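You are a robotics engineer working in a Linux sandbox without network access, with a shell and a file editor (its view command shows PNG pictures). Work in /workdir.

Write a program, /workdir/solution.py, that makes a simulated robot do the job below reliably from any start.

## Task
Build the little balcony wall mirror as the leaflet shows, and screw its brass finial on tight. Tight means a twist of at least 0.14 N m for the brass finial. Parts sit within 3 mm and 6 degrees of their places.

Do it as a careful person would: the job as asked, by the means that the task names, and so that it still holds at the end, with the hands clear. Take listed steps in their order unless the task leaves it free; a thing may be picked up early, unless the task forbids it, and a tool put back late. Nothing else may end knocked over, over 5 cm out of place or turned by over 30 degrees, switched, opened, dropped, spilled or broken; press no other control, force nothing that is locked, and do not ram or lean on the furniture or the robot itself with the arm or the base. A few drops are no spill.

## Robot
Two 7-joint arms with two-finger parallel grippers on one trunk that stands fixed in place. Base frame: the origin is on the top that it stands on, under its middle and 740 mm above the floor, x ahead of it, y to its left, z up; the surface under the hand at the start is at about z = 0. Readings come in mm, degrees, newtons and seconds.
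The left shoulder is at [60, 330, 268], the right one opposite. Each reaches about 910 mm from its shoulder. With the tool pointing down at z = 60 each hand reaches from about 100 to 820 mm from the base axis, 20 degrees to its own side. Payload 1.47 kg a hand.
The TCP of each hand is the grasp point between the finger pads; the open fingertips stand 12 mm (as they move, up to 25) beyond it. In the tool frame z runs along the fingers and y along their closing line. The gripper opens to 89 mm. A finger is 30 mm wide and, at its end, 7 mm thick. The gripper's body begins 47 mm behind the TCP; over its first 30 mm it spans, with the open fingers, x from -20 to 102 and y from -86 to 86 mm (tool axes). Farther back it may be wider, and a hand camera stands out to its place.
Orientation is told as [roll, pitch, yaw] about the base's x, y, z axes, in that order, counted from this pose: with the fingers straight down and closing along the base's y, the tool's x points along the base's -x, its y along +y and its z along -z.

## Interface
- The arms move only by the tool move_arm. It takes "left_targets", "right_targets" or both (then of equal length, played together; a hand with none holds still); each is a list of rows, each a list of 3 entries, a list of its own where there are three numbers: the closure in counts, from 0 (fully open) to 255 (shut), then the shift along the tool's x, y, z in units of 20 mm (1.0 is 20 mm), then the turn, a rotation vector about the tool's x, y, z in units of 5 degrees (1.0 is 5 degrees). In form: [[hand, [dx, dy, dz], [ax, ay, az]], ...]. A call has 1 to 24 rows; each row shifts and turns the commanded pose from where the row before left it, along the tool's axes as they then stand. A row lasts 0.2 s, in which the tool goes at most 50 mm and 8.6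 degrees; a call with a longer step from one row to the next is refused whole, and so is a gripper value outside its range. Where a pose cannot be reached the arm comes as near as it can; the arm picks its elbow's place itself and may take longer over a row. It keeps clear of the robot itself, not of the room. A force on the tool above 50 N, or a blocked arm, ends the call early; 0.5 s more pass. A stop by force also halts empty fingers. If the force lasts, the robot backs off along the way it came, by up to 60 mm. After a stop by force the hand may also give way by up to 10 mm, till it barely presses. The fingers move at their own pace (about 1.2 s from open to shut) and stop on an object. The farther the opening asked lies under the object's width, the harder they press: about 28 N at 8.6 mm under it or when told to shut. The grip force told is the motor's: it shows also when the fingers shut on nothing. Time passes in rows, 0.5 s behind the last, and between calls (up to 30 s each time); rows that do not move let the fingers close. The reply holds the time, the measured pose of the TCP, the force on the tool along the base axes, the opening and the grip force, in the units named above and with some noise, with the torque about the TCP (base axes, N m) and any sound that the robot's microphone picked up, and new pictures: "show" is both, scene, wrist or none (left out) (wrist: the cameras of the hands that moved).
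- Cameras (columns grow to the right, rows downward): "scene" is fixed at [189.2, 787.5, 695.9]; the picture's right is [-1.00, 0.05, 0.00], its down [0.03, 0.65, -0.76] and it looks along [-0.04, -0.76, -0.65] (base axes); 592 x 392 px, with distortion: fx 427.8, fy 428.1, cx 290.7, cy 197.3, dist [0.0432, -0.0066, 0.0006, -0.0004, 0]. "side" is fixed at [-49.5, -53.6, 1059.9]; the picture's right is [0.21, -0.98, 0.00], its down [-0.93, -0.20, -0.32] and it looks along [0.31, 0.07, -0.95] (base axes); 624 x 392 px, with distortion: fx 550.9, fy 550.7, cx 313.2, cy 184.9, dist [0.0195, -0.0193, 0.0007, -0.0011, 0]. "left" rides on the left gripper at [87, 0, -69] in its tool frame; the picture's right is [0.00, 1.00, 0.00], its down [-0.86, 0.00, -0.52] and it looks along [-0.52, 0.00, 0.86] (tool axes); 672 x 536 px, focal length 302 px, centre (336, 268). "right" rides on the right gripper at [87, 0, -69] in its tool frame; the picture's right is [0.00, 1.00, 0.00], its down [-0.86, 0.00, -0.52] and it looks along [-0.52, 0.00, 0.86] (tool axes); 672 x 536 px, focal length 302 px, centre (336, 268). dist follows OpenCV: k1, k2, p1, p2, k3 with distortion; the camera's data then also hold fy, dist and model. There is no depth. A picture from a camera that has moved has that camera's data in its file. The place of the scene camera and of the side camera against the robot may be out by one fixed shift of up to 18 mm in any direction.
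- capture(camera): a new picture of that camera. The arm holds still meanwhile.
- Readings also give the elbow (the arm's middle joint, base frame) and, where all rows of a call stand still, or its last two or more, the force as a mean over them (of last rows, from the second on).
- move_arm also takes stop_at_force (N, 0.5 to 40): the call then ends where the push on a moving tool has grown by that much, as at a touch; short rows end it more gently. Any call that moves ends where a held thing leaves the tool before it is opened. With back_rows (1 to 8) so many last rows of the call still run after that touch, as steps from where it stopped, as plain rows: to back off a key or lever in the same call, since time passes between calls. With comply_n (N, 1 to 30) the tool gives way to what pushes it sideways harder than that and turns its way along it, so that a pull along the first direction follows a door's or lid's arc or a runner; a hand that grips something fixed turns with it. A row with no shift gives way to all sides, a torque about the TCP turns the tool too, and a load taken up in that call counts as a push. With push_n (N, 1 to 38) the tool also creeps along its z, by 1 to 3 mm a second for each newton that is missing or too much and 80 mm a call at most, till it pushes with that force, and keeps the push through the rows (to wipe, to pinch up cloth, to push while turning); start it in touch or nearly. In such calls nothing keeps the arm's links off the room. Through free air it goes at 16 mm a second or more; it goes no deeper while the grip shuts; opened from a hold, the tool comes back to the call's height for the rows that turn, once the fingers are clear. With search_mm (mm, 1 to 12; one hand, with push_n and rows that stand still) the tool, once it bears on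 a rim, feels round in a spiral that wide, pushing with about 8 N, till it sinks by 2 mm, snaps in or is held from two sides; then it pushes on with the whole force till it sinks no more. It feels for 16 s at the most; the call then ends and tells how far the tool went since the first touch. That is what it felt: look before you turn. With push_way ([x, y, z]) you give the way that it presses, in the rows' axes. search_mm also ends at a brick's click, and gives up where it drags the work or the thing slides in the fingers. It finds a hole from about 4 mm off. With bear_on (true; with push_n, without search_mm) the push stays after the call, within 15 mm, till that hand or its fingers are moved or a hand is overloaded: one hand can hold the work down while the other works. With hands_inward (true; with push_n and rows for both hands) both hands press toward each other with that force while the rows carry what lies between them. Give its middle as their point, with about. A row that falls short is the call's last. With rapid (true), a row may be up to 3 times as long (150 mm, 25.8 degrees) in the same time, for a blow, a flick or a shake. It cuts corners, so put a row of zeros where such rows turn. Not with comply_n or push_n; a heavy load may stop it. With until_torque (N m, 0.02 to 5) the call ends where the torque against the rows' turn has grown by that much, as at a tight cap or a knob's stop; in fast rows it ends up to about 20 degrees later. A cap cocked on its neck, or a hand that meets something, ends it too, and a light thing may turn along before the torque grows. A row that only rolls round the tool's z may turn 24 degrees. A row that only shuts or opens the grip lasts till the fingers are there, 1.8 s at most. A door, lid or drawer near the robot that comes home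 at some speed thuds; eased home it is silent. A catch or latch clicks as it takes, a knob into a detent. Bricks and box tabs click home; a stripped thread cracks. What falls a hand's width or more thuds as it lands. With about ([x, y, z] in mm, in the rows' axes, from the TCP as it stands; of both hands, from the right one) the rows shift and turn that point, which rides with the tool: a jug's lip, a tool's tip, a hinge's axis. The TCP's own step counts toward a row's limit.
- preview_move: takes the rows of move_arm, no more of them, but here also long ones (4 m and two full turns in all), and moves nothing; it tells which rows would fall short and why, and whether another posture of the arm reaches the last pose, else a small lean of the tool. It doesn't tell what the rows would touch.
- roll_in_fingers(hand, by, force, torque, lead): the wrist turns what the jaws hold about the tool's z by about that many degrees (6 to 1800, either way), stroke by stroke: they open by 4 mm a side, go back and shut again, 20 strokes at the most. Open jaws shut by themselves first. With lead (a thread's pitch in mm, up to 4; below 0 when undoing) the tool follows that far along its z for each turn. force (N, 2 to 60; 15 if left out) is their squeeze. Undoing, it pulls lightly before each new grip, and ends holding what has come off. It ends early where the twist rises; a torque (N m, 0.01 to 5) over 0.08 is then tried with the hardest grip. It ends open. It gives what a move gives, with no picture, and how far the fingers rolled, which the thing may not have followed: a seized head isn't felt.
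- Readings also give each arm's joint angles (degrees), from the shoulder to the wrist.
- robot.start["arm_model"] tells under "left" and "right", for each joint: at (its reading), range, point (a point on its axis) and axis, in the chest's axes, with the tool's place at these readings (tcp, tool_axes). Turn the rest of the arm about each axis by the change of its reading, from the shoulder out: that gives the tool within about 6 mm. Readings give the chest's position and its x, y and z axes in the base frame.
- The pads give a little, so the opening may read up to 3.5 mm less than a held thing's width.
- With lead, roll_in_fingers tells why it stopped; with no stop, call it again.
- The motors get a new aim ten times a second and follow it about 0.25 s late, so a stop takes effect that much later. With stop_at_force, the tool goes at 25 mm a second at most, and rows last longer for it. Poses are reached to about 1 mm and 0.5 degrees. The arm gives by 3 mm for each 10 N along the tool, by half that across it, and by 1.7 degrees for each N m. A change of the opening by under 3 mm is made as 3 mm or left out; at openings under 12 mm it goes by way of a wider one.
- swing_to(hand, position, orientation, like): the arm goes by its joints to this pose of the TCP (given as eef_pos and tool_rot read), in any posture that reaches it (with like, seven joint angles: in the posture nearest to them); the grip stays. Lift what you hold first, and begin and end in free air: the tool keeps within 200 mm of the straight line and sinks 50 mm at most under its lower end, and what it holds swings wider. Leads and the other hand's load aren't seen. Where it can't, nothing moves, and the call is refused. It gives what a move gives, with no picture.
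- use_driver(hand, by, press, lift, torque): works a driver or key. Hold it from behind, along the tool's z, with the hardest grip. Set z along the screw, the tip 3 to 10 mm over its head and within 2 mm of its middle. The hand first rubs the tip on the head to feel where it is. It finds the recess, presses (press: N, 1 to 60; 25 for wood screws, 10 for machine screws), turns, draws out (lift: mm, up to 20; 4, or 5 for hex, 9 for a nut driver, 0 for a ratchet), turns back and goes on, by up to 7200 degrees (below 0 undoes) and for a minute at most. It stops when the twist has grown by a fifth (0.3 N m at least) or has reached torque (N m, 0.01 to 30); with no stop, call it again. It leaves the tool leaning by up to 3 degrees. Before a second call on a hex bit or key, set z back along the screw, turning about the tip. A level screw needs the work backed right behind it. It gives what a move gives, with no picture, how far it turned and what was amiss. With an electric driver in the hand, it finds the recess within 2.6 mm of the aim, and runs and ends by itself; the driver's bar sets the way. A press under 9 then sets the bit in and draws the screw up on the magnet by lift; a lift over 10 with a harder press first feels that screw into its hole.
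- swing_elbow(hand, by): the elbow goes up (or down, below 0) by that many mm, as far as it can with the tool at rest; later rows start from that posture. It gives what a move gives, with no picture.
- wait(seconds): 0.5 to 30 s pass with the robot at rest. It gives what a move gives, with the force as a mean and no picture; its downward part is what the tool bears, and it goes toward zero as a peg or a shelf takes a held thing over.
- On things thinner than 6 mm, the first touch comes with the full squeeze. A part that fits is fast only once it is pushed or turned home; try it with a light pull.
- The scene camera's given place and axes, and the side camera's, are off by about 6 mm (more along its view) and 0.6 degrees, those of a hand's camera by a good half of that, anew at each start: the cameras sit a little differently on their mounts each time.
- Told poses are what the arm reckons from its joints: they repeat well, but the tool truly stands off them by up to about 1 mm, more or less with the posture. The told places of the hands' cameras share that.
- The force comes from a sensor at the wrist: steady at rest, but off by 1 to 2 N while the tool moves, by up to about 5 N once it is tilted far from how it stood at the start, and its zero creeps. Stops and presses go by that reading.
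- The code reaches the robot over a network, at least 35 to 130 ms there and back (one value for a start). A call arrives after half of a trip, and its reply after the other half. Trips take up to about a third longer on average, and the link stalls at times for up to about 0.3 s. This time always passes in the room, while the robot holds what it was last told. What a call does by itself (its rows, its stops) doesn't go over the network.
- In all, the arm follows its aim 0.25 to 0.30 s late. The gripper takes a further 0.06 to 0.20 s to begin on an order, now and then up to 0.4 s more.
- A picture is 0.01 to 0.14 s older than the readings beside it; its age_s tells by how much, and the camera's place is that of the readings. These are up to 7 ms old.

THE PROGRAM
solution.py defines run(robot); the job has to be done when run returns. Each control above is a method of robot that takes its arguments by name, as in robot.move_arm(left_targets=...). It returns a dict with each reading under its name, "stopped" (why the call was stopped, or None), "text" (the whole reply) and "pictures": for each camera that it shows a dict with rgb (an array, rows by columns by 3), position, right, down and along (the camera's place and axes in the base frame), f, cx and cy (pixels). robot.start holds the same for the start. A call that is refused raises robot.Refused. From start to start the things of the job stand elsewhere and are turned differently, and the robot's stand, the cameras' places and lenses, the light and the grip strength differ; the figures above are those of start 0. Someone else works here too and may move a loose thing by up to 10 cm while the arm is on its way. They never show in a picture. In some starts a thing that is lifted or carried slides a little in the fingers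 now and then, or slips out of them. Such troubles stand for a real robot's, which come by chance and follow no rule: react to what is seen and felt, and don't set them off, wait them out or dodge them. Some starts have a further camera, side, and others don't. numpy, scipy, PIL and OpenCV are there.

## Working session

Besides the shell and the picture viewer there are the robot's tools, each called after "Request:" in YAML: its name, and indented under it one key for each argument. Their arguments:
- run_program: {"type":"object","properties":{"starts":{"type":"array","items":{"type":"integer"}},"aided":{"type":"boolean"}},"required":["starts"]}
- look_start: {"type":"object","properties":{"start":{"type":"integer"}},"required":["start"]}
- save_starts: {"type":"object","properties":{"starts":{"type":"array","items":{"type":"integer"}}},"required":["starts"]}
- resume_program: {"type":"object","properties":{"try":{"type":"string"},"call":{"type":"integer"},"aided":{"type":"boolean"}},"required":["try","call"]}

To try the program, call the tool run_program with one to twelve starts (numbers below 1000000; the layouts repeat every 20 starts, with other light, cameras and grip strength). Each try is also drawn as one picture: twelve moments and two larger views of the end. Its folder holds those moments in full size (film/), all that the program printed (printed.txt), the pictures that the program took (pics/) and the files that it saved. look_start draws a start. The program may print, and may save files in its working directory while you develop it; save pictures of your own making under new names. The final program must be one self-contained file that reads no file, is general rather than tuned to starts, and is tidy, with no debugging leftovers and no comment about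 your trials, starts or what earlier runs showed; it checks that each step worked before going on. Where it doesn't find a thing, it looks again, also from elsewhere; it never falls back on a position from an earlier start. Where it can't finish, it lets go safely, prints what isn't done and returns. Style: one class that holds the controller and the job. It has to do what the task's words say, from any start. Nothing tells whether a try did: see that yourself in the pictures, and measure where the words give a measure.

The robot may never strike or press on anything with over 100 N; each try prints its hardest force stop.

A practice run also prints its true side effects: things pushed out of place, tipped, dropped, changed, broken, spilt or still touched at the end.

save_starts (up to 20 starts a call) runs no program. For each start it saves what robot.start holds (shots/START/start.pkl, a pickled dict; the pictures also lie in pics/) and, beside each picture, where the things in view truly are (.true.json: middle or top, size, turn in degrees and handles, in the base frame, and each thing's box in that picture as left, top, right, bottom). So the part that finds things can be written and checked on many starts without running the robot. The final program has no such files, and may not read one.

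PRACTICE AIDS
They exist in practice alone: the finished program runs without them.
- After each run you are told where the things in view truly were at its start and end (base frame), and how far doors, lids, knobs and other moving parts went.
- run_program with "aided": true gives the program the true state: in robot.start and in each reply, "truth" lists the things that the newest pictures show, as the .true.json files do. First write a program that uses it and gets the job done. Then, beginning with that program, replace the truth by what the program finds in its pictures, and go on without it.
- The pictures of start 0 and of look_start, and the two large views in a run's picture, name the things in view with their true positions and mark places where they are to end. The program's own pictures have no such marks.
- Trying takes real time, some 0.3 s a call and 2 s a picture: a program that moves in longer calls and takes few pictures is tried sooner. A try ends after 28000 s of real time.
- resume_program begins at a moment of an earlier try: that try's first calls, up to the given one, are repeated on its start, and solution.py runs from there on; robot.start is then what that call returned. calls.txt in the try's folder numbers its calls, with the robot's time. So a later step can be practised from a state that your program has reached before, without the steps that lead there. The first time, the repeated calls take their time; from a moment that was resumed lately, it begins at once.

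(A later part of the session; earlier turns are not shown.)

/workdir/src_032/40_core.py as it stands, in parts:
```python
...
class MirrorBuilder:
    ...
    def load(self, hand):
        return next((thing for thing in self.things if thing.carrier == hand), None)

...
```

```bash
cd /workdir; cat dev/prac.py dev/run_a.py mk.sh dev/ed.py dev/lib2.py dev/lg.sh dev/t30.py dev/t53.py; ls dev runs | head -200
```

```text
# ---- practice wrapper (logging only)
import pickle,time,traceback
np.set_printoptions(precision=1,suppress=True,linewidth=200)
KIND={'mirror wall sill':'sill','short railing':'short railing','long railing':'long railing','turned pillar':'pillar','red canopy':'canopy','white dome':'dome','brass finial':'finial','balcony mirror leaflet':'leaflet','canopy tray':'canopy tray','railing tray':'railing tray'}
LOG=open('log.txt','w')
def log(*a): print(*a,file=LOG,flush=True)
def brief(p): return '%s y%.1f t%.1f'%(p[:3,3].round(1),bearing(p[:3,0]) if tilt_of(p)<45 or abs(p[2,0])<0.5 else bearing(p[:3,2]),tilt_of(p))
_fit=fit; FITS=[]
def fit(view,model,guess,pivot,spread,*a,**k):
    r=_fit(view,model,guess,pivot,spread,*a,**k); FITS.append(r); del FITS[:-60]; return r
class P(MirrorBuilder):
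    n=0; views=None
    def call(self,control,**a):
        try: r=super().call(control,**a)
        except self.robot.Refused as e: log('   REFUSED',control,str(e)[:200]); raise
        self.n+=1
        h=a.get('hand') or ('left' if 'left_targets' in a else 'right')
        if control=='preview_move': 'every row' in r['text'] or 'another posture' in r['text'] or log('   #%d preview'%self.n,h,r['text'].split('row 1:')[-1][:80])
        elif control!='capture' and ('short' in r['text'] or (r['stopped'] and 'as much as was asked' not in r['stopped']) or set(a)-{'left_targets','right_targets','hand','position','orientation','like','stop_at_force','push_n'} or 'sound' in r['text'].lower() or 'hear' in r['text'].lower()):
            log('   #%d t%.0f'%(self.n,r['time']),control,{k:v for k,v in a.items() if 'targets' not in k and k not in('hand','position','orientation','like')},'->',np.array(r[h+'_eef_pos']),'F',np.array(r[h+'_force']),'gap',r[h+'_finger_gap'],'|',r['stopped'],'|',' '.join(l for l in r['text'].split('\n') if not l.startswith(('left_','right_','time','chest','left joints','right joints','stopped')))[:260])
        return r
    def snap(self,hand):
        v=super().snap(hand); v.n=self.n
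        self.views=self.views or {}
        self.views[self.n]=dict(camera=v.camera,focal=v.focal,centre=v.centre,tool=v.tool,gap=v.gap,hand=hand,gains=np.median(self.casts[hand],axis=0),truth=self.readings.get('truth'),readings={k:x for k,x in self.readings.items() if k.startswith(('left_','right_'))},before=[(t.kind,self.place_of(t),t.carrier,t.trust) for t in self.things])
        self.last=self.n
        return v
    def note(self,view):
        self.views[view.n]['after']=[(t.kind,self.place_of(t),t.carrier,t.trust) for t in self.things]; self.views[view.n]['camera']=view.camera
    def review(self,view,*a,**k):
        t0=time.process_time(); super().review(view,*a,**k); self.note(view)
        if not (a or k): log('#%d review %s %.1fs:'%(view.n,view.hand,time.process_time()-t0),' '.join('%s%s:%.2f%s'%(t.kind[:3],t.kind.split()[-1][0],t.trust,self.err(t,view)) for t in sorted(self.things,key=lambda t:list(SHAPES).index(t.kind)) if not t.carrier))
    def err(self,t,view):
        tr=[x for x in self.views[view.n]['truth'] or [] if KIND.get(x['name'])==t.kind]
        if not tr or t.kind=='leaflet': return ''
        m=SHAPES[t.kind]; pts=surface(m.solids,400.); c=carry(self.place_of(t),(pts.min(0)+pts.max(0))/2)
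        x=min(tr,key=lambda x:norm(c-x['centre'])); e=norm(c-x['centre']); dy=wrapped(bearing(self.place_of(t)[:3,0])-x['yaw']) if m.period else 0
        if m.period==180: dy=wrapped(2*dy)/2
        dt=tilt_of(self.place_of(t))-x.get('tilt',0)
        return '(e%.0f,%.0f,%.0f)'%(e,dy,dt) if e>2.5 or abs(dy)>2.5 or abs(dt)>5 else ''
    def survey(self,hand):
        super().survey(hand); log('calibrated',hand,untwist(self.mounts[hand]).round(1).tolist(),'sill',brief(self.sill.pose))
    def stash(self,name):
        pickle.dump({k:getattr(self,k) for k in ('things','mounts','casts','closures','upset','out_of_reach','arms','n','steps_done','twist')},open('state_%s.pkl'%name,'wb')); log('STASH',name,'call',self.n)
    def restore(self,run,name):
        self.__dict__.update(pickle.load(open('/workdir/runs/%s/state_%s.pkl'%(run,name),'rb'))); self.call('wait',seconds=0.5)
    def save(self):
        pickle.dump(self.views,open('views.pkl','wb'))
    def plan_grasp(self,hand,thing,*a):
        t0=time.process_time(); n=self.n; p=super().plan_grasp(hand,thing,*a)
        log('plan',hand,a[1].func.__name__[:4],thing.kind,brief(thing.pose),'%.1fs %d previews'%(time.process_time()-t0,self.n-n),p and ('cost %.1f tool %s hd %.0f lean %.0f local %s'%(p.cost,p.tool[:3,3],bearing(p.tool[:3,1])-90,np.degrees(np.arcsin(p.tool[2,0])),p.grasp.tool[:3,3])))
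        return p
    def check_hold(self,view):
        t=self.load(view.hand)
        old=t.pose; del FITS[:]
        try: super().check_hold(view)
        finally:
            self.note(view)
            log('#%d hold'%view.n,t.kind,' '.join('m%.2f s%.2f'%(r.match,r.seen) for r in FITS[:2]),'wide%.2f'%max(r.match for r in FITS[2:]) if FITS[2:] else '',untwist(t.pose@inverse(old)).round(1).tolist(),'gap',view.gap)
    def shows_seated(self,view,thing):
        r=super().shows_seated(view,thing); self.note(view); f=FITS[-1]
        log('#%d SEAT'%view.n,thing.kind,r,'m%.2f s%.2f'%(f.match,f.seen),f.change.round(1).tolist()); return r
    def add(self,step):
        i=[j for j,x in enumerate(STEPS) if x is step][0]
        if i not in self.stashed: self.stash(i); self.stashed=self.stashed+(i,)
        log('==== STEP',i,step.kind,'t%.0f'%self.readings['time']); super().add(step)
    stashed=()
    def recover(self):
        log('SETBACK #%d'%self.n,traceback.format_exc().strip().split('\n')[-1],'|',' '.join(f.name for f in traceback.extract_tb(__import__('sys').exc_info()[2])[1:])); super().recover()
    def tighten(self,hand):
        r=super().tighten(hand); log('TORQUE %.2f'%r,'z',self.tool(hand)[2,3].round(1),'grip',self.readings[hand+'_gripper_force'],' '.join(self.rolls)); self.rolls=(); return r
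    def track(self,view,thing):
        old=thing.pose; r=super().track(view,thing)
        if thing.kind=='sill' and self.load(view.hand): log('#%d sill'%view.n,r,'%.2f'%thing.trust,untwist(inverse(old)@thing.pose).round(2).tolist(),'z%.2f'%thing.pose[2,3])
        return r
    def roll(self,hand,*a,**k):
        super().roll(hand,*a,**k); r=self.readings; self.rolls=self.rolls+('%.0f:%.2f'%(a[0],r[hand+'_torque'][2]),)
    rolls=()
    def press_down(self,hand,goal,*a,**k):
        r=super().press_down(hand,goal,*a,**k); log('PRESS',self.load(hand).kind,'short %.1f'%r,'at',self.tool(hand)[:3,3].round(2).tolist(),'F',self.readings[hand+'_force'],'T',self.readings[hand+'_torque'],'#%d'%self.n); return r
def run(robot):
    b=P(robot)
    try: b.build()
    except Exception: log(traceback.format_exc()); print('CRASH',traceback.format_exc()[-200:])
    b.save()
#!/bin/sh
cd /workdir && cat src/*.py dev/prac.py dev/$1.py > solution.py && python3 -c "exec(open('solution.py').read().replace(\"open('log.txt','w')\",'None'))" && wc -l solution.py
def sub(path,old,new):
    path='/workdir/src/'+[f for f in __import__('os').listdir('/workdir/src') if f.startswith(path)][0] if path[0].isdigit() else path
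    s=open(path).read(); assert s.count(old)==1,(path,old,s.count(old)); open(path,'w').write(s.replace(old,new))
import glob,pickle,sys,time
exec(compile(''.join(open(f).read() for f in sorted(glob.glob('/workdir/src/*.py'))),'all_src','exec'))
exec('def overlay'+open('/workdir/dev/lib.py').read().split('def overlay')[1].split('def loadview')[0])
np.set_printoptions(precision=2,suppress=True,linewidth=170)
def runviews(run,only=None):
    run=glob.glob('/workdir/runs/'+run)[0]
    V=pickle.load(open(run+'/views.pkl','rb')); out={}
    F=sorted((f for f in glob.glob(run+'/pics/*.png') if not f.split('/')[-1].startswith('000')),key=lambda f:int(f.split('/')[-1].split('_')[0]))
    if len(F)!=len(V): print('count mismatch',len(F),len(V))
    for (n,d),f in zip(V.items(),F[-len(V):] if len(F)>len(V) else F):
        if only is not None and n not in only: continue
        im=cv2.imread(f)
        if im is None: continue
        rgb=im[...,::-1]
        out[n]=Record(**d,rgb=rgb,n=n,image=cv2.GaussianBlur(np.float32(rgb*d['gains']),(0,0),0.6),run=run.split('/')[-1])
    return out
def builder(v,state='before'):
    st=pickle.load(open('/workdir/shots/0/start.pkl','rb'))
    b=MirrorBuilder(Record(start=st)); b.readings.update(getattr(v,'readings',{}))
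    if not hasattr(v,'readings'):
        o=OTHER[v.hand]; b.readings[o+'_eef_pos']=[300,SIDES[o]*480,440]; b.readings[o+'_joint angles']=joints_for(b.arms[o],tool_pose((300,SIDES[o]*480,440),180))
    if state:
        L=getattr(v,state,v.before)
        sill=[p for k,p,c,t in L if k=='sill']
        for k,p,c,t in L:
            b.things.append(Record(kind=k,pose=inverse(v.tool)@p if c in SIDES else inverse(sill[0])@p if c else p,carrier=c,trust=t,lead=0.0))
    return b
def show(b,v,things,size=(480,400),label='',**k):
    return overlay(v,[(b.shape_of(t.kind),b.place_of(t),b.blockers(v,[t])) for t in things],size,label,**k)
#!/bin/sh
# lg.sh run [from-pattern] [lines]
sed -n "/${2:-==== STEP}/,\$p" /workdir/runs/$1/log.txt | grep -v " review \|^    [ ~^]*[~^]$\|^  File\|^    [a-z]" | sed 's/ T \[[^]]*\]//' | cut -c1-${W:-170} | head -${3:-60}
# offline: plan + route for all steps
exec(open('/workdir/dev/t18.py').read().split("if __name__")[0])
def put(b,h,P,j=None):
    j=joints_for(b.arms[h],P) if j is None else j
    b.readings[h+'_eef_pos']=P[:3,3]; b.readings[h+'_tool_rot']=Rotation.from_matrix((P@FINGERS_DOWN)[:3,:3]).as_euler('xyz',degrees=True); b.readings[h+'_joint angles']=j
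def go(b,h,G):
    t0=time.time()
    try: z,f,l=b.route(h,G,0)
    except RuntimeError:
        why=[]
        for z in (200,300,400,500):
            f,l=b.gate(h,b.tool(h),b.angles(h),z,0),b.gate(h,G,None,z,0)
            if not(f and l): why.append((z,bool(f),bool(l),joints_for(b.arms[h],shifted(G,UP*max(0,z-G[2,3]))) is not None)); continue
            T=[arm_at(b.arms[h],a)[0] for a in np.linspace(f.joints,l.joints,40)]; pts,m=hand_cloud(round(b.gap(h)))
            cl=[min(clearance(carry(t,pts),m,[o]) for t in T) for o in b.obstacles(h)]; why.append((z,int(np.argmin(cl)),len(cl),round(min(cl))))
        print('   NOWAY',h,b.tool(h)[:3,3],b.angles(h),G[:3,3],round(heading_of(G)),joints_for(b.arms[h],G),why)
        put(b,h,G); return 'NOWAY'
    a=f.pose[0,3]-b.tool(h)[0,3]; put(b,h,G,joints_for(b.arms[h],G,l.joints))
    return ('(%d+%.0f+%.0f)'%(z,a,l.pose[0,3]-G[0,3]) if a>1 or l.pose[0,3]-G[0,3]>1 or z>330 else '')+('!%.0fs'%(time.time()-t0) if time.time()-t0>5 else '')
for s in map(int,sys.argv[1].split(',')):
    b=layout(s); out=[]; T0=time.time(); notes=[]
    def park(h):
        P=tool_pose((PARK[0],SIDES[h]*PARK[1],PARK[2]),180)
        if apart(b.tool(h),P)[0]>10: r=go(b,h,P); 'NOWAY' in r and notes.append('parkNOWAY')
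    b.park=park
    for i,st in enumerate(STEPS):
        th=b.loose(st.kind)[0]; o=''
        for rep in range(3):
            try: p,direct=b.choose(st,th); h=p.hand
            except RuntimeError as e: o+='FAIL'; break
            park(OTHER[h]); b.readings[h+'_finger_gap']=p.grasp.width+16
            o+='%s%s%.0f'%(h[0],'' if direct else '*',p.cost)+go(b,h,shifted(p.tool,UP*110))
            hold=inverse(p.grasp.tool); th.carrier=h; old=th.pose; th.pose=hold; b.readings[h+'_finger_gap']=p.grasp.width; put(b,h,shifted(p.tool,UP*75),joints_for(b.arms[h],shifted(p.tool,UP*75),b.angles(h)))
            L=(b.seatings(h,st,th,hold,p.grasp.width,24,-1.5) if direct else b.landings(h,th,b.free_spots(h,th),hold,p.grasp.width,20))[0]
            o+='>'+go(b,h,shifted(L.tool,UP*(st.entry+70 if direct else 80)))+' '
            if direct: break
            th.carrier=None; th.pose=b.settled(th.kind,L.tool@hold)
        out.append(o); th.carrier='sill'; th.pose=st.seat
    print(s,'|'.join(out),notes,'%.0fs'%(time.time()-T0),flush=True)
exec(open('/workdir/dev/lib2.py').read())
for run in sorted(glob.glob('/workdir/runs/029_start[4569]')+glob.glob('/workdir/runs/032*')):
    ns=list(pickle.load(open(run+'/views.pkl','rb')))[:3]
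    V=runviews(run.split('/')[-1],ns); out=[]
    for v in list(V.values())[0:2]:
        ys=np.arange(-620,-800,-10); P=np.array([(x,y,0) for y in ys for x in range(160,441,20)],float)
        px=project(v,P); ok=((px>2)&(px<(670,500))).all(1)&in_sight(v,P,[(v.tool,gripper_solids(v.gap)[0])],8)
        px=px.clip(0,(671,535)).astype(int); w,d,l=hues(cv2.blur(v.image,(3,3))[px[:,1],px[:,0]])
        s=np.where(ok,w+d,np.nan).reshape(len(ys),-1)
        out.append(' '.join('%2.0f'%(100*np.nanmedian(r)) if np.isfinite(r).sum()>3 else ' .' for r in s))
    print(run.split('/')[-1][1:3],run.split('start')[1].rjust(2),' | '.join(out))
print('     ',' '.join('%2d'%(-y/10) for y in ys))
dev:
base.py
ed.py
gather.py
lg.sh
lib.py
lib2.py
m.py
meas.py
mv.py
ortho.py
p0.pkl
prac.py
run_a.py
run_survey.py
run_x.py
st.py
sv.py
t1.py
t10.py
t11.py
t12.py
t13.py
t14.py
t15.py
t16.py
t17.py
t18.py
t19.py
t2.py
t20.py
t21.py
t22.py
t23.py
t24.py
t25.py
t26.py
t27.py
t28.py
t29.py
t3.py
t30.py
t4.py
t40.py
t41.py
t42.py
t43.py
t5.py
t50.py
t51.py
t52.py
t53.py
t54.py
t6.py
t7.py
t8.py
t9.py
tr.py

runs:
002_start0
003_start0
004_start0
005_start0
006_start0
007_start1
007_start2
008_start12
008_start13
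008_start15
008_start16
008_start17
008_start18
008_start3
008_start4
008_start7
008_start8
009_start0
009_start2
009_start5
010_start0
010_start2
010_start5
011_start0
011_start5
012_start5
013_start2
014_start0
014_start5
015_start0
015_start6
016_start0
016_start6
017_start0
017_start6
018_start4
018_start5
019_start5
020_start5
021_start5
022_start5
023_start7
024_start7
025_start0
025_start16
025_start7
026_start16
027_start0
027_start16
027_start7
027_start9
028_start7
029_start1
029_start10
029_start11
029_start12
029_start16
029_start2
029_start3
029_start4
029_start5
029_start6
029_start8
029_start9
030_start1
031_start7
032_start1
032_start12
032_start13
032_start14
032_start15
032_start16
032_start17
032_start18
032_start2
032_start3
032_start7
032_start8
```

```bash
cd /workdir; cat dev/t18.py dev/tr.py dev/sv.py dev/t51.py dev/t54.py; python3 dev/t53.py; tail -45 runs/032_start17/log.txt | cut -c1-260
```

```text
exec(open('/workdir/dev/lib2.py').read())
exec('KIND='+open('/workdir/dev/lib.py').read().split('KIND=')[1].split('def loadview')[0])
import json
np.set_printoptions(precision=0)
def layout(s):
    st=pickle.load(open(f'/workdir/shots/{s}/start.pkl','rb')); b=MirrorBuilder(Record(start=st)); seen=set()
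    for f in glob.glob(f'/workdir/shots/{s}/pics/*.true.json'):
        for t in json.load(open(f))['things']:
            key=(t['name'],tuple(t['centre']))
            if key in seen: continue
            seen.add(key); k,T=truepose(t); b.things.append(Record(kind=k,pose=T,carrier=None,trust=1,lead=0,close=True))
    for t in b.things:
        if t.kind in GRASPS: t.pose=b.settled(t.kind,t.pose)
    if not b.loose('leaflet'): b.things.append(Record(kind='leaflet',pose=frame((450,-250,0),yaw=-90)@frame(roll=58),carrier=None,trust=1,lead=0))
    for h in SIDES:
        P=tool_pose((PARK[0],SIDES[h]*PARK[1],PARK[2]),180); b.readings[h+'_eef_pos']=P[:3,3]; b.readings[h+'_tool_rot']=[0,0,180]; b.readings[h+'_joint angles']=joints_for(b.arms[h],P)
    b.reaches=lambda *a:True
    return b
PARK=(400,560,480)
if __name__=='__main__':
  for s in map(int,sys.argv[1].split(',')):
    b=layout(s); out=[]; t0=time.time()
    for st in STEPS[:7]:
        th=b.loose(st.kind)[0]; o=''
        for h in (st.hand,OTHER[st.hand]):
            p=b.plan_grasp(h,th,GRASPS[st.kind],lambda c:b.seatings(h,st,inverse(c.tool),c.width,th))
            o+=h[0]+('%.0f/%.0f'%(p.cost,np.degrees(np.arcsin(p.tool[2,0]))) if p else '--')+' '
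            if p and p.cost<7: break
        out.append(o.ljust(14)); th.carrier='sill'; th.pose=st.seat
    print(s,'|'.join(out),'%.0fs'%(time.time()-t0),flush=True)
# tr.py run [names]: changes of the truth from picture to picture
import sys,pickle,numpy as np
V=pickle.load(open('/workdir/runs/%s/views.pkl'%sys.argv[1],'rb')); names=sys.argv[2].split(',') if len(sys.argv)>2 else ['sill']
tol=float(sys.argv[3]) if len(sys.argv)>3 else 2
last={}; out=[]
for n,v in V.items():
    for x in v['truth'] or []:
        if any(k in x['name'] for k in names):
            k=x['name']; c=np.r_[x['centre'],x['yaw']]
            if k not in last or np.abs(c-last[k][1]).max()>tol:
                out.append('#%d(%s) %s %s'%(n,last[k][0] if k in last else '',k.split()[-1][:3],c.round().astype(int).tolist())); last[k]=[n,c]
            last[k][0]=n
print('; '.join(out))
# show views: run n1,n2,.. kinds [full]
exec(open('/workdir/dev/lib2.py').read())
ims=[]
args=sys.argv[1:]; full='full' in args; args=[a for a in args if a!='full']
size=(740,600)
if args[0][0]=='x': size=tuple(map(int,args[0][1:].split(','))); args=args[1:]
for run,ns,kinds in zip(args[::3],args[1::3],args[2::3]):
    ns=[int(x) for x in ns.split(',')]; V=runviews(run,ns)
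    for n in ns:
        v=V[n]; b=builder(v,'after')
        th=[t for t in b.things if t.kind in kinds.split(',') or (t.carrier in SIDES and 'held' in kinds)]
        ims.append(show(b,v,th,size,'%s #%d'%(v.run,n),full=full))
sheet(ims,min(len(ims),1500//size[0]))
exec(open('/workdir/dev/lib2.py').read())
import re
KIND={'mirror wall sill':'sill','short railing':'short railing','long railing':'long railing','turned pillar':'pillar','red canopy':'canopy','white dome':'dome','brass finial':'finial'}
def cen(k):
    p=surface(SHAPES[k].solids,400.); return (p.min(0)+p.max(0))/2
C={k:cen(k) for k in SHAPES}; C['dome'][2]=14
kind=sys.argv[1]
for run in sorted(glob.glob('/workdir/runs/029*')+glob.glob('/workdir/runs/032*')):
    V=pickle.load(open(run+'/views.pkl','rb')); L=open(run+'/log.txt').read()
    ns=[int(n) for n in re.findall(r'#(\d+) hold %s.*\n#\d+ sill True'%kind,L)][:2]
    out=''
    for n in ns:
        v=V[n]; nxt=V[min(m for m in V if m>n)]
        held=[p for k,p,c,t in v['after'] if c in SIDES][0]; sill=[p for k,p,c,t in nxt['before'] if k=='sill'][0]
        T={KIND.get(x['name']):x for x in v['truth']}
        if 'sill' not in T or kind not in T: continue
        ts=frame(T['sill']['centre'],yaw=T['sill']['yaw'])@frame(-C['sill'])
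        R=frame(yaw=-heading_of(v['tool']))[:3,:3]
        es=R@(carry(sill,(0,0,176))-carry(ts,(0,0,176))); eh=R@(carry(held,C[kind])-T[kind]['centre'])
        out+=' | stud%s held%s diff%s'%(es.round(1),eh.round(1),(es-eh)[:2].round(1))
    print(run.split('/')[-1][:3]+run.split('start')[1].rjust(3),out.replace('  ',' '))
__name__='x'
exec(open('/workdir/dev/t52.py').read())
def dome(R,zc,H,zh,rh,zb,Rb):
    angles = np.radians(np.arange(3, 76, 3))
    profile = list(zip(R * np.cos(angles), zc + H * np.sin(angles)))
    rows = circle(rh, zh, WHITE, "hole") + circle(R, zb, WHITE, "above", count=48)
    rows += circle(Rb, zb-0.5, WHITE, "top", count=48)
    solids = [rod(24.2, (4, 10.5)), rod(18, (0, 22)), rod(8, (0, 26))]
    return shape(WHITE, solids, rows, flank(profile, WHITE, 0.5), turned(profile + [(18, 0)]), period=0)
S=[]
for vs in D:
    for v in vs:
        b=builder(v,'after'); t=[x for x in b.things if x.kind=='dome'][0]; S.append((v,b.place_of(t),b.blockers(v,[t]),frame(yaw=-heading_of(v.tool))[:3,:3]))
def ev(q):
    m=dome(*q); E=[]
    for v,p,bl,R in S:
        r=fit(v,m,p,frame(carry(p,(0,0,14))),(3,3,3,.1,.1,1),bl,(5,3,2,2)); E.append(np.r_[R@(carry(r.pose,(0,0,14))-tr(v)),r.match,r.change[6]])
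    E=np.array(E).reshape(-1,5,5); print(q,'far',E[:,0].mean(0),'near',E[:,1].mean(0),'held',E[:,2:].mean((0,1)),'sd',E[:,2:].std((0,1))[:3])
for q in [(25.1,8.8,19.9,27.2,3.35,11,25.2),(24.8,8.8,19.6,26.9,3.35,11,24.9),(24.7,9,19.5,27.2,3.35,11,24.8),(24.7,9,19.5,26.7,3.35,11,24.8),(24.7,9,19.3,27,3.5,11.3,24.8),(24.7,9,19.3,27,3.5,10.7,24.8),(24.7,9.5,18.8,27,3.5,11,24.8),(24.6,9,19.2,27,3.5,11,24.6)]: ev(q)
29  4 40 41 41 41 41 41 41 41 41 41 41 41 41 10 -4 -0  .  . | 41 42 42 41 41 41 41 41 41 41 40 41 42  .  .  .  .  .
29  5 44 44 43 43 44 44 44 43 43 44 43 44 43  9 -0  2  2  2 | 44 44 43 44 44 44 44 43 42 43 41 42 44 27  .  .  .  .
29  6 42 42 42 -1  0  3  2  3  3  3  3  4  3  4  3  3  .  . | 42 42 43 21 -2  1  2  2  3  3  3  3  3  .  .  .  .  .
29  9 42 43 44 12 -2  1  0  1  1  1  1  1  1  1  1  1  .  . | 44 44 43 20 -3  1  3  4  6  7  7  7  8  9  .  .  .  .
32  1 41 42 43  2 -1  2  3  3  3  3  3  3  3  4  3  3  3  . | 42 42 43 23 -2  0  2  2  3  4  4  4  5  5  .  .  .  .
32 12 46 46 47 19  3  6  6  7  7  7  7  7  7  7  6  6  .  . | 47 47 47 27  1  4  6  6  7  8  7  8  7  8  .  .  .  .
32 13 42 42 41 41 41 42 43 43 17 -3  0  1  2  1  1  1  .  . | 43 43 42 42 42 42 42 43 36 -1  2  6  6  6  .  .  .  .
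32 14 44 45 45  8  2  5  5  4  4  5  4  4  4  5  4  .  .  . | 45 45 44 25  1  4  5  5  6  6  7  7  8  8  .  .  .  .
32 15 43 43 44 44 44 44 44 44 44 44 45 45 44  6 -0  1  2  . | 45 45 45 45 45 45 45 44 44 44 45 45 45 14  .  .  .  .
32 16 44 44 44 44 44 44 44 44 44 44 44 45 44 45 45 44  .  . | 43 43 43 43 43 43 43 43 43 43 43 43 43 42  .  .  .  .
32 17 44 44 43 44 43 43 43 44 45 44 44 43 43 43 43 43 42  . | 44 44 44 44 44 44 44 44 44 43 43 43 44  .  .  .  .  .
32 18 43 42 43 42 43 42 42 42 42 42 42 42 42 42 42 42 41  . | 42 43 42 42 42 42 42 42 42 42 42 42 41 41  .  .  .  .
32  2 44 44 44 44 44 44 45 45 10  0  1  1  2  2  2  2  2  . | 45 45 45 45 45 46 46 47 35  2  4  6  6  6  .  .  .  .
32  3 45 45 45 45 45 45 45 46 46 45 44 44 44 44 44 44  .  . | 45 45 45 44 44 44 44 45 45 44 44 44 44  .  .  .  .  .
32  7 44 44 42 42 43 44 44 44  3  0  3  3  3  3  3  3  .  . | 44 45 45 44 44 45 46 46 17  1  4  6  6  6  6  .  .  .
32  8 42 42 42 43 42 43 43 43 43 43 43 43 41  4 -0  1  1  . | 43 43 43 43 43 43 44 43 43 42 42 42 42  .  .  .  .  .
      62 63 64 65 66 67 68 69 70 71 72 73 74 75 76 77 78 79
PRESS dome short 3.1 at [253.3, -59.1, 166.4] F [-0.8, 0.0, 1.0] T [-0.03, -0.09, 0.0] #510
#511 hold dome m0.52 s0.89 m0.57 s0.87 wide0.62 [-0.5, -0.1, -0.3, -0.1, 0.3, 0.0] gap 49.7
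#515 SEAT dome True m0.67 s0.87 [0.1, 0.7, 0.4, -0.3, -0.3, 0.0, -0.0]
STASH 7 call 515
==== STEP 7 finial t630
plan right seat finial [ 224.6 -360.1   18.5] y156.1 t112.0 0.0s 0 previews None
plan left seat finial [ 224.6 -360.1   18.5] y156.1 t112.0 0.2s 2 previews None
plan right land finial [ 224.6 -360.1   18.5] y156.1 t112.0 1.3s 4 previews cost 32.8 tool [ 218.  -357.1   39.6] hd -24 lean 23 local [22.3  0.  -1.1]
plan left land finial [ 224.6 -360.1   18.5] y156.1 t112.0 1.1s 0 previews None
#524 review right 1.2s: leal:0.82 rait:1.00 cant:0.94 sils:0.72 finf:0.65
#527 review right 2.4s: leal:0.82 rait:1.00 cant:0.94 sils:0.72 finf:0.87
#534 hold finial m0.75 s1.00 m0.69 s1.00  [-0.0, -0.0, 0.1, 0.1, -0.1, -0.1] gap 20.5
#535 hold finial m0.78 s1.00 m0.71 s1.00  [0.0, 0.0, 0.0, 0.0, 0.0, -0.0] gap 20.5
   REFUSED swing_to it found no way there; nothing moved
PRESS finial short 4.9 at [349.0, -544.7, 30.7] F [0.0, -1.3, 0.3] T [0.19, -0.03, -0.07] #541
#545 review right 1.6s: leal:0.82 rait:1.00 cant:0.94 sils:0.72 finf:0.98
plan right seat finial [ 350.7 -547.2    9.6] y-119.1 t90.0 0.0s 0 previews None
plan left seat finial [ 350.7 -547.2    9.6] y-119.1 t90.0 0.3s 1 previews None
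plan right land finial [ 350.7 -547.2    9.6] y-119.1 t90.0 4.1s 4 previews cost 16.0 tool [ 342.5 -562.1   31.1] hd 61 lean 0 local [21.5  0.  17. ]
plan left land finial [ 350.7 -547.2    9.6] y-119.1 t90.0 3.4s 0 previews None
#553 review right 1.7s: leal:0.95 rait:1.00 cant:1.00(e3,1,0) sils:0.72 finf:0.84(e3,0,-0)
#556 review right 1.3s: leal:0.95 rait:1.00 cant:1.00(e3,1,0) sils:0.72 finf:0.85(e3,0,-0)
#563 hold finial m0.92 s1.00 m0.91 s1.00  [-0.5, 0.1, -0.1, 0.0, 0.2, 0.0] gap 19.6
#564 hold finial m0.92 s1.00 m0.90 s1.00  [0.0, 0.0, 0.0, 0.0, 0.0, -0.0] gap 19.6
PRESS finial short 4.0 at [349.3, -544.9, 29.5] F [0.3, -1.5, 1.2] T [0.18, -0.02, -0.14] #569
#573 review right 1.1s: leal:0.95 rait:1.00 cant:1.00(e3,1,0) sils:0.72 finf:0.92
plan right seat finial [ 345.2 -552.5    0.1] y18.0 t0.0 1.2s 4 previews cost 8.4 tool [ 345.3 -552.5   27.1] hd -192 lean -0 local [ 0.  0. 27.]
plan left seat finial [ 345.2 -552.5    0.1] y18.0 t0.0 1.7s 1 previews None
#581 review right 1.3s: leal:0.95 rait:1.00 cant:0.85 sils:0.72 finf:0.77
#584 review right 1.4s: leal:0.95 rait:1.00 cant:0.85 sils:0.72 finf:0.86
#591 hold finial m0.88 s1.00 m0.92 s1.00  [0.0, 0.1, 0.2, 0.1, -0.2, 0.0] gap 20.7
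#596 hold finial m0.89 s1.00 m0.95 s1.00  [0.0, -0.0, 0.0, -0.1, 0.0, -0.0] gap 20.5
#596 sill True 0.74 [-1.06, -0.73, -0.3, -0.0, 0.26, 0.11] z-0.83
#599 hold finial m0.94 s1.00 m0.95 s1.00  [-0.1, -0.0, -0.0, 0.1, -0.1, 0.0] gap 20.5
#599 sill True 0.81 [0.6, 0.39, 0.31, 0.12, -0.05, -0.05] z-0.52
PRESS finial short 8.3 at [259.6, -57.9, 201.5] F [0.0, 0.1, 0.3] T [-0.01, 0.01, -0.01] #603
PRESS finial short 5.9 at [255.5, -59.3, 199.1] F [-0.1, 0.0, -0.2] T [-0.01, 0.02, 0.0] #606
   #607 t826 roll_in_fingers {'by': np.float64(1800.0), 'lead': 1.0, 'torque': 0.05} -> [253.9 -59.8 195.1] F [0.2 0.6 0. ] gap 31.5 | None | fingers rolled: 1150.0 strokes: 7
TORQUE 0.02 z 193.8 grip 28.1 -251:-0.01 10:0.01 10:0.01 10:0.01 10:0.01 10:0.01 10:0.01 10:0.00 10:0.01 10:0.01 10:0.01 10:0.01 10:0.01 10:0.01 10:0.01 10:0.01 10:0.01 10:0.01 10:0.00 10:0.00 10:0.01
TORQUE 0.03 z 193.1 grip 27.9 -199:-0.01 10:0.00 10:0.01 10:0.01 10:0.00 10:0.00 10:0.01 10:0.01 10:0.01 10:0.00 10:0.01 10:0.00 10:0.00 10:0.01 10:0.01 10:0.01 10:0.01 10:0.01 10:0.01 10:0.02 10:0.01
TORQUE 0.02 z 192.1 grip 27.9 -200:-0.01 10:0.00 10:0.00 10:0.01 10:0.00 10:0.00 10:0.01 10:0.01 10:0.00 10:0.01 10:0.01 10:0.01 10:0.00 10:0.00 10:-0.01 10:0.01 10:0.00 10:0.00 10:0.01 10:0.01 10:0.00
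TORQUE 0.03 z 191.2 grip 27.7 -200:-0.01 10:0.01 10:0.01 10:0.01 10:0.01 10:0.01 10:0.00 10:0.01 10:0.00 10:0.01 10:0.01 10:0.01 10:0.00 10:0.01 10:0.01 10:0.00 10:0.01 10:0.01 10:0.01 10:0.01 10:0.01
TORQUE 0.03 z 190.5 grip 27.5 -200:-0.02 10:0.01 10:0.01 10:0.00 10:0.00 10:0.01 10:0.01 10:0.00 10:0.00 10:0.01 10:0.01 10:0.00 10:0.00 10:0.01 10:0.01 10:0.01 10:0.01 10:0.00 10:0.01 10:0.00 10:0.01
TORQUE 0.20 z 190.5 grip 27.9 -200:-0.01 10:0.08 3:0.07 3:0.06 3:0.06 3:0.07 3:0.08 3:0.11 3:0.10 3:0.10 3:0.13 3:0.12 3:0.12 3:0.17 3:0.12 3:0.13 3:0.14 3:0.15 3:0.16 3:0.19 3:0.18
#765 SEAT finial True m0.66 s0.93 [-0.5, 0.0, -1.2, -0.4, 0.7, -0.0, -0.5]
```

View /workdir/start0/pics/000_scene.png

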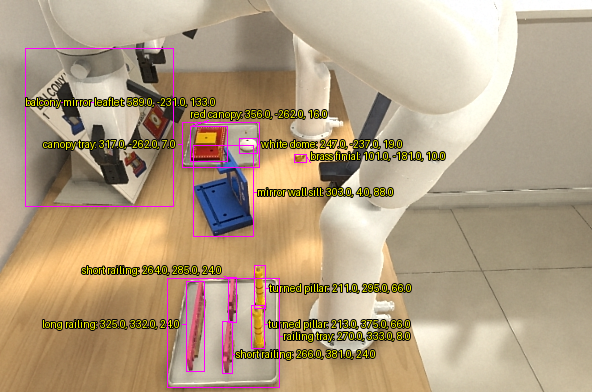

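```bash
cd /workdir; for s in 1 8 2 13 15 12 18 14; do echo "== $s"; W=210 dev/lg.sh 032_start$s "STEP 7" 200 | grep "TORQUE\|roll_in\|SETBACK\|PRESS\|SEAT" | sed 's/\(10:-\?0.0[0-2] \)\+/~ /g' | head -16; done
```

```text
== 1
PRESS finial short 4.2 at [430.8, -453.4, 32.0] F [-1.0, -0.2, 0.4] #543
PRESS finial short 5.1 at [408.7, -447.7, 32.9] F [-0.1, 0.1, 0.7] #571
PRESS finial short 3.5 at [420.6, -421.8, 28.3] F [0.4, -2.2, 1.5] #600
PRESS finial short 8.1 at [251.1, 135.4, 202.5] F [-0.4, -0.2, 0.6] #635
PRESS finial short 6.0 at [252.6, 131.5, 200.4] F [-0.2, -0.2, 0.7] #638
   #639 t900 roll_in_fingers {'by': np.float64(1800.0), 'lead': 1.0, 'torque': 0.05} -> [251.4 130.4 198.1] F [-0.3 -0.1  0.1] gap 30.8 | None | fingers rolled: 1190.0 strokes: 7
TORQUE 0.01 z 195.7 grip 24.3 -290:0.02 10:0.03 10:0.03 10:0.03 10:0.04 ~ 10:0.03 10:0.03 10:0.03 10:0.03 10:0.03 10:0.03 10:0.04 10:0.03 10:0.03 10:0.03 10:0.03 10:0.03 ~ 10:0.03 10:0.03
TORQUE 0.02 z 194.2 grip 24.5 -200:0.01 10:0.03 10:0.03 10:0.04 10:0.03 10:0.03 10:0.03 10:0.04 10:0.03 10:0.03 10:0.03 10:0.03 10:0.03 10:0.03 10:0.03 10:0.03 10:0.03 ~ 10:0.03 10:0.03 10:0.03
TORQUE 0.02 z 192.1 grip 24.8 -200:0.02 10:0.03 10:0.04 10:0.03 10:0.03 ~ 10:0.03 10:0.03 ~ 10:0.04 10:0.04 ~ 10:0.03 10:0.04 10:0.04 10:0.04 10:0.03 10:0.04 10:0.04 10:0.04 10:0.03
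TORQUE 0.03 z 191.3 grip 24.8 -200:0.01 10:0.03 ~ 10:0.03 10:0.03 10:0.03 10:0.03 10:0.03 ~ 10:0.03 10:0.04 10:0.03 10:0.04 10:0.04 10:0.03 10:0.03 10:0.03 10:0.03 10:0.03 10:0.03 10:0.02
TORQUE 0.13 z 190.8 grip 24.3 -200:0.02 10:0.06 10:0.06 10:0.08 3:0.07 3:0.06 10:0.04 10:0.05 10:0.05 10:0.05 10:0.06 10:0.06 10:0.05 10:0.06 10:0.07 3:0.06 10:0.06 10:0.06 10:0.06 10:0.07 3:0.09 3:0.08 3:0.11 
TORQUE 0.20 z 190.7 grip 24.4 -202:0.01 10:0.06 10:0.12 3:0.15 3:0.17 3:0.19 3:0.18 3:0.20 3:0.24
#797 SEAT finial True m0.68 s1.00 [0.4, 0.2, -0.3, 0.1, 1.8, -0.0, -0.5]
== 8
PRESS finial short 3.3 at [369.7, -560.3, 28.5] F [0.6, 0.6, 0.3] #478
PRESS finial short 3.6 at [369.6, -544.6, 28.4] F [0.1, 0.6, 1.2] #506
PRESS finial short 8.7 at [218.0, 35.8, 202.7] F [-0.3, -0.2, 1.1] #541
PRESS finial short 6.1 at [217.2, 31.4, 200.1] F [-0.3, 0.3, 0.8] #544
   #545 t933 roll_in_fingers {'by': np.float64(1771.0870037232942), 'lead': 1.0, 'torque': 0.05} -> [215.7  29.5 196.6] F [-0.5  0.4  0.1] gap 29.6 | None | fingers rolled: 1200.0 strokes: 7
TORQUE 0.04 z 195.6 grip 27.9 -301:0.01 10:0.03 10:0.04 10:0.04 10:0.03 10:0.03 10:0.04 10:0.03 10:0.04 10:0.03 10:0.04 10:0.05 10:0.04 10:0.04 10:0.03 10:0.03 10:0.05 10:0.03 10:0.04 10:0.03 10:0.04
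TORQUE 0.02 z 193.9 grip 27.3 -200:0.00 ~ 10:0.03 10:0.04 10:0.03 ~ 10:0.03 10:0.03 ~ 10:0.03 10:0.03 10:0.03 10:0.03 10:0.04 10:0.03 ~ 10:0.03 ~ 10:0.02
TORQUE 0.03 z 193.2 grip 28.2 -200:0.01 10:0.03 ~ 10:0.03 10:0.04 10:0.03 10:0.03 ~ 10:0.04 10:0.03 10:0.04 ~ 10:0.04 ~ 10:0.03 10:0.04 10:0.04 10:0.02
TORQUE 0.02 z 191.9 grip 28.0 -200:0.00 10:0.03 ~ 10:0.03 10:0.03 10:0.03 ~ 10:0.03 10:0.03 10:0.03 10:0.03 10:0.03 10:0.03 10:0.03 ~ 10:0.03 ~ 10:0.04 10:0.04
TORQUE 0.11 z 190.7 grip 27.8 -200:0.01 ~ 10:0.04 ~ 10:0.03 ~ 10:0.03 ~ 10:0.03 ~ 10:0.03 ~ 10:0.03 10:0.03 10:0.03 10:0.03 10:0.06 10:0.08 3:0.06 10:0.13 3:0.11 3:0
TORQUE 0.19 z 190.7 grip 27.7 -202:0.01 10:0.13 3:0.10 3:0.12 3:0.07 10:0.09 3:0.11 3:0.15 3:0.14 3:0.14 3:0.18 3:0.17 3:0.19 3:0.19 3:0.18 3:0.15 3:0.19 3:0.23
#704 SEAT finial True m0.66 s1.00 [-0.1, -1.0, 0.8, 0.2, 1.6, -0.0, -0.5]
== 2
SETBACK #317 RuntimeError: the left hand falls short | add add fetch pick travel move play
PRESS finial short 4.5 at [438.1, 215.1, 31.9] F [0.5, 0.0, 1.0] #350
PRESS finial short 3.3 at [450.2, 123.7, 28.0] F [1.8, -1.0, 2.0] #378
PRESS finial short 8.5 at [246.4, 86.2, 202.9] F [-0.3, -0.3, 0.7] #410
PRESS finial short 5.9 at [246.1, 90.7, 200.3] F [-0.3, 0.2, 0.6] #413
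   #414 t579 roll_in_fingers {'by': np.float64(1759.2615712256363), 'lead': 1.0, 'torque': 0.05} -> [247.3  93.8 197.9] F [-0.2  0.   0.3] gap 30.9 | None | head pan, tilt: [3.1, 68.1] fingers rolled: 1180.0 st
TORQUE 0.02 z 196.3 grip 27.6 -281:-0.01 ~ 10:0.02
TORQUE 0.03 z 195.5 grip 27.5 -200:0.01 10:0.03 ~ 10:0.03 ~ 10:0.03 10:0.00
TORQUE 0.03 z 195.1 grip 28.2 -200:0.00 10:0.03 ~ 10:0.03 ~ 10:0.03 10:0.03 ~ 10:0.02
TORQUE 0.03 z 195.6 grip 28.2 -200:0.00 ~ 10:0.03 ~ 10:0.03 ~ 10:0.01
TORQUE 0.03 z 194.5 grip 28.2 -200:-0.01 ~ 10:0.03 ~ 10:0.03 ~ 10:0.03
TORQUE 0.23 z 193.7 grip 28.3 -200:0.00 10:0.08 3:0.08 3:0.06 3:0.05 10:0.09 3:0.08 3:0.08 3:0.12 3:0.13 3:0.12 3:0.16 3:0.20 3:0.25
#567 SEAT finial False m0.83 s0.95 [2.3, 1.1, -2.2, -0.1, -0.6, -0.0, -0.2]
#570 SEAT finial True m0.85 s0.93 [-0.2, 0.1, -0.7, 0.0, 0.0, 0.0, -0.4]
== 13
SETBACK #680 RuntimeError: the left hand falls short | add add fetch pick travel move play
PRESS finial short 4.4 at [195.2, -11.7, 31.1] F [0.0, -0.1, -0.2] #711
PRESS finial short 2.9 at [484.5, 188.3, 28.1] F [0.3, 0.4, 0.4] #747
PRESS finial short 8.4 at [304.9, 94.9, 202.3] F [0.1, 0.0, -0.1] #780
PRESS finial short 5.9 at [304.9, 99.1, 199.8] F [-0.1, -0.1, -0.2] #783
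   #784 t1000 roll_in_fingers {'by': np.float64(1800.0), 'lead': 1.0, 'torque': 0.05} -> [304.7 101.2 194.5] F [ 0.2 -0.2 -0.6] gap 30.7 | None | head pan, tilt: [13.1, 64.7] fingers rolled: 1160.0 strokes: 7
TORQUE 0.03 z 194.0 grip 28.4 -260:0.00 ~ 10:0.03 ~ 10:0.03 ~ 10:0.03 10:0.02
TORQUE 0.03 z 192.6 grip 27.8 -200:0.00 ~ 10:0.03 10:0.03 ~ 10:0.03 ~ 10:0.01
TORQUE 0.03 z 191.2 grip 28.1 -200:0.01 10:0.03 ~ 10:0.03 ~ 10:0.03 ~ 10:0.03 ~ 10:0.03 10:0.03
TORQUE 0.15 z 190.9 grip 28.0 -200:0.01 10:0.04 10:0.03 ~ 10:0.04 10:0.04 10:0.05 10:0.05 10:0.06 10:0.07 3:0.06 10:0.07 3:0.08 3:0.07 3:0.06 10:0.09 3:0.10 3:0.13 3:0.09 3:0.09 3:0.09 3:0.09 3:0.10 3:0.1
TORQUE 0.13 z 191.0 grip 28.1 -200:0.01 10:0.09 3:0.12 3:0.10 3:0.10 3:0.09 3:0.10 3:0.08 3:0.09 3:0.10 3:0.10 3:0.11 3:0.13 3:0.11 3:0.10 3:0.10 3:0.11 3:0.09 3:0.10 3:0.10 3:0.11 3:0.11 3:0.12 3:0.15 3:0.10 3
TORQUE 0.21 z 190.9 grip 27.7 -200:0.00 10:0.04 10:0.05 10:0.05 10:0.08 3:0.10 3:0.12 3:0.15 3:0.13 3:0.12 3:0.12 3:0.13 3:0.13 3:0.13 3:0.13 3:-0.05 10:0.16 3:0.15 3:0.17 3:0.14 3:0.14 3:0.13 3:0.12 3:0.13 3:0
#1010 SEAT finial False m0.39 s0.96 [0.5, -1.7, -2.6, -0.1, 0.3, -0.0, -0.1]
#1013 SEAT finial True m0.91 s1.00 [-0.4, -0.0, -0.2, 0.1, 0.6, -0.0, -0.3]
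== 15
PRESS finial short 5.2 at [173.9, 16.4, 33.7] F [-0.5, -0.9, -0.6] #353
PRESS finial short 3.8 at [189.0, -4.4, 28.7] F [-1.0, -0.7, 0.0] #391
PRESS finial short 8.8 at [342.2, 1.2, 202.7] F [0.1, -0.1, 0.8] #440
PRESS finial short 6.3 at [341.5, 5.3, 200.2] F [0.1, -0.1, 0.7] #443
   #444 t686 roll_in_fingers {'by': np.float64(1800.0), 'lead': 1.0, 'torque': 0.05} -> [341.4   6.9 197.1] F [-0.1 -0.5  0.4] gap 30.8 | None | fingers rolled: 1110.0 strokes: 7
TORQUE 0.04 z 196.4 grip 27.7 -2~ 10:0.03 10:0.03 ~ 10:0.03 ~ 10:0.02
TORQUE 0.03 z 195.6 grip 28.3 -200:-0.01 ~ 10:0.03 10:0.03 ~ 10:0.03 ~ 10:0.03 ~ 10:0.02
TORQUE 0.03 z 194.4 grip 28.2 -200:0.01 ~ 10:0.03 ~ 10:0.02
TORQUE 0.03 z 193.8 grip 27.8 -200:0.00 ~ 10:0.03 ~ 10:0.03 ~ 10:0.03 ~ 10:0.03 ~ 10:0.03
TORQUE 0.03 z 193.5 grip 28.1 -200:0.01 ~ 10:0.03 ~ 10:0.03 ~ 10:0.03 ~ 10:0.03 10:0.03 ~ 10:0.03 ~ 10:0.02
TORQUE 0.19 z 194.0 grip 27.7 -200:0.01 ~ 10:0.03 ~ 10:0.04 10:0.06 10:0.11 3:0.10 3:0.13 3:0.12 3:0.19 3:0.21
#594 SEAT finial True m0.88 s1.00 [-0.1, 0.1, -0.4, -0.3, -0.0, -0.0, -0.1]
== 12
PRESS finial short 5.0 at [370.4, -536.9, 31.6] F [0.0, 0.6, 0.6] #354
PRESS finial short 3.1 at [370.4, -524.0, 28.2] F [0.2, 0.6, 0.8] #383
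SETBACK #393 RuntimeError: the right hand was stopped on its way: stopped (right hand): the force on the tool passed its limit at 50 N (the readings are from after the stop); the commanded pose is now the measu
PRESS finial short 8.2 at [244.1, 186.4, 203.3] F [0.4, 0.5, 0.8] #424
PRESS finial short 5.7 at [246.5, 182.5, 200.7] F [-0.1, 1.0, 0.1] #427
   #428 t650 roll_in_fingers {'by': np.float64(1778.5106119323873), 'lead': 1.0, 'torque': 0.05} -> [246.  182.9 198.8] F [0.4 0.8 0.1] gap 31.6 | None | head pan, tilt: [10.4, 61.8] stops so far: 1, the hardes
SETBACK #439 RuntimeError: the right hand falls short | add add fasten tighten tighten roll roll play
#442 SEAT finial False m0.93 s1.00 [1.5, -0.5, 3.3, -0.1, -1.0, 0.0, -0.1]
SETBACK #444 RuntimeError: the right hand falls short | add add check_seat <genexpr> inspect look_from travel move play
#446 SEAT finial False m0.91 s1.00 [1.5, -0.5, 3.3, -0.2, -0.9, 0.0, -0.1]
SETBACK #448 RuntimeError: the right hand falls short | add add check_seat <genexpr> inspect look_from travel move play
#450 SEAT finial False m0.93 s1.00 [1.6, -0.5, 3.4, -0.1, -1.0, 0.0, -0.1]
SETBACK #452 RuntimeError: the right hand falls short | add add check_seat <genexpr> inspect look_from travel move play
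#454 SEAT finial False m0.92 s1.00 [1.6, -0.5, 3.3, -0.0, -0.7, 0.0, -0.1]
SETBACK #456 RuntimeError: the right hand falls short | add add check_seat <genexpr> inspect look_from travel move play
#458 SEAT finial False m0.90 s1.00 [1.6, -0.6, 3.4, -0.1, -1.0, 0.0, -0.1]
== 18
SETBACK #444 RuntimeError: the right hand meets something where it would put the finial down | add add fetch set_aside
PRESS finial short 3.7 at [379.8, -560.3, 30.3] F [0.7, 0.2, 0.3] #481
PRESS finial short 4.6 at [345.5, -560.3, 31.8] F [0.5, -0.2, -0.3] #517
SETBACK #559 RuntimeError: the finial lies in the fingers in no known way | add add fetch pick grip check_hold check_hold
PRESS finial short 0.5 at [349.6, -559.4, 24.8] F [0.6, -0.2, 0.2] #566
SETBACK #571 RuntimeError: there is no way to take the finial | add add fetch choose
SETBACK #571 RuntimeError: there is no way to take the finial | add add fetch choose
SETBACK #571 RuntimeError: there is no way to take the finial | add add fetch choose
SETBACK #571 RuntimeError: there is no way to take the finial | add add fetch choose
SETBACK #571 RuntimeError: there is no way to take the finial | add add fetch choose
SETBACK #571 RuntimeError: there is no way to take the finial | add add fetch choose
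== 14
SETBACK #376 RuntimeError: the right hand cannot come down to the finial | add add fetch pick find_again
SETBACK #399 RuntimeError: the right hand falls short | add add fetch pick grip move play
SETBACK #403 RuntimeError: the right hand finds no free way | add add fetch set_aside travel route
PRESS finial short 4.6 at [411.3, -482.4, 30.5] F [-0.2, 0.0, 0.4] #410
SETBACK #421 RuntimeError: the right hand was stopped on its way: stopped (right hand): the arm was blocked; the commanded pose is now the measured one | add add fetch pick travel swing
SETBACK #429 RuntimeError: the right hand was stopped on its way: stopped (right hand): the arm was blocked; the commanded pose is now the measured one | add add fetch pick travel swing
SETBACK #437 RuntimeError: the right hand was stopped on its way: stopped (right hand): the arm was blocked; the commanded pose is now the measured one | add add fetch pick travel swing
SETBACK #445 RuntimeError: the right hand was stopped on its way: stopped (right hand): the arm was blocked; the commanded pose is now the measured one | add add fetch pick travel swing
SETBACK #453 RuntimeError: the right hand was stopped on its way: stopped (right hand): the arm was blocked; the commanded pose is now the measured one | add add fetch pick travel swing
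```

```bash
cd /workdir; python3 - <<'E'
import pickle,glob,json
import numpy as np
for s in range(20):
    seen={}
    for f in glob.glob(f'shots/{s}/pics/*.true.json'):
        for t in json.load(open(f))['things']: seen[t['name']]=t
    print(s,*['%s %s y%.0f t%.0f |'%(k.split()[-1][:4],np.round(seen[k]['centre'][:2]).astype(int).tolist(),seen[k]['yaw'],seen[k].get('tilt',0)) for k in ('mirror wall sill','brass finial','canopy tray','balcony mirror leaflet') if k in seen])
st=pickle.load(open('shots/0/start.pkl','rb'))
print(st['arm_model']['right']['range'])
E
```

```text
0 sill [303, 4] y111 t0 | fini [101, -181] y-151 t90 | tray [317, -262] y-91 t0 | leaf [589, -231] y-95 t0 |
1 sill [255, 125] y40 t0 | fini [122, -172] y62 t90 | tray [310, -150] y-90 t0 | leaf [536, -101] y-87 t0 |
2 sill [255, 89] y79 t0 | fini [122, -160] y-119 t90 | leaf [493, -254] y-94 t0 |
3 sill [288, -112] y-9 t0 | fini [256, -361] y31 t90 | tray [310, -350] y-90 t0 |
4 sill [235, 5] y-115 t0 | fini [248, -305] y-90 t0 | tray [310, -250] y-90 t0 | leaf [590, -204] y-98 t0 |
5 sill [267, 106] y-175 t0 | fini [248, -305] y-90 t0 | tray [310, -250] y-90 t0 | leaf [592, -225] y-96 t0 |
6 sill [233, 60] y-156 t0 | fini [116, -88] y-7 t90 | tray [260, -150] y-90 t0 | leaf [519, -133] y-89 t0 |
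7 sill [333, 62] y73 t0 | fini [59, -231] y-71 t90 | tray [314, -187] y-90 t0 | leaf [549, -224] y-93 t0 |
8 sill [209, 34] y-103 t0 | fini [67, -214] y-168 t90 | tray [260, -250] y-90 t0 | leaf [534, -229] y-80 t0 |
9 sill [258, 0] y12 t0 | fini [154, -189] y140 t90 | tray [300, -192] y-90 t0 | leaf [570, -166] y-102 t0 |
10 sill [251, 0] y121 t0 | fini [171, -197] y-110 t90 | tray [310, -250] y-90 t0 | leaf [563, -248] y-84 t0 |
11 sill [265, 66] y-162 t0 | fini [91, -161] y42 t90 | tray [311, -204] y-90 t0 | leaf [572, -155] y-88 t0 |
12 sill [249, 175] y37 t0 | fini [203, -95] y-132 t90 | tray [266, -117] y-92 t0 | leaf [517, -166] y-100 t0 |
13 sill [313, 100] y93 t0 | fini [130, -155] y-165 t90 | tray [290, -202] y-88 t0 | leaf [540, -247] y-90 t0 |
14 sill [264, 148] y177 t0 | fini [118, -157] y-84 t90 | tray [310, -150] y-90 t0 | leaf [573, -202] y-78 t0 |
15 sill [351, 3] y81 t0 | fini [136, -210] y33 t90 | tray [306, -283] y-89 t0 | leaf [539, -270] y-86 t0 |
16 sill [242, -163] y-52 t0 | fini [225, -402] y-74 t90 | tray [305, -413] y-89 t0 | leaf [576, -456] y-99 t0 |
17 sill [264, -62] y73 t0 | fini [213, -360] y154 t90 | tray [291, -336] y-80 t0 | leaf [558, -313] y-91 t0 |
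18 sill [321, -28] y107 t0 | fini [143, -246] y-43 t90 | tray [305, -324] y-87 t0 | leaf [593, -268] y-91 t0 |
19 sill [259, -15] y107 t0 | fini [96, -204] y-60 t90 | tray [283, -271] y-88 t0 | leaf [554, -220] y-103 t0 |
[[-175.0, 175.0], [-116.0, 118.0], [-175.0, 175.0], [-3.0, 181.0], [-175.0, 175.0], [-95.0, 178.0], [-175.0, 175.0]]
```

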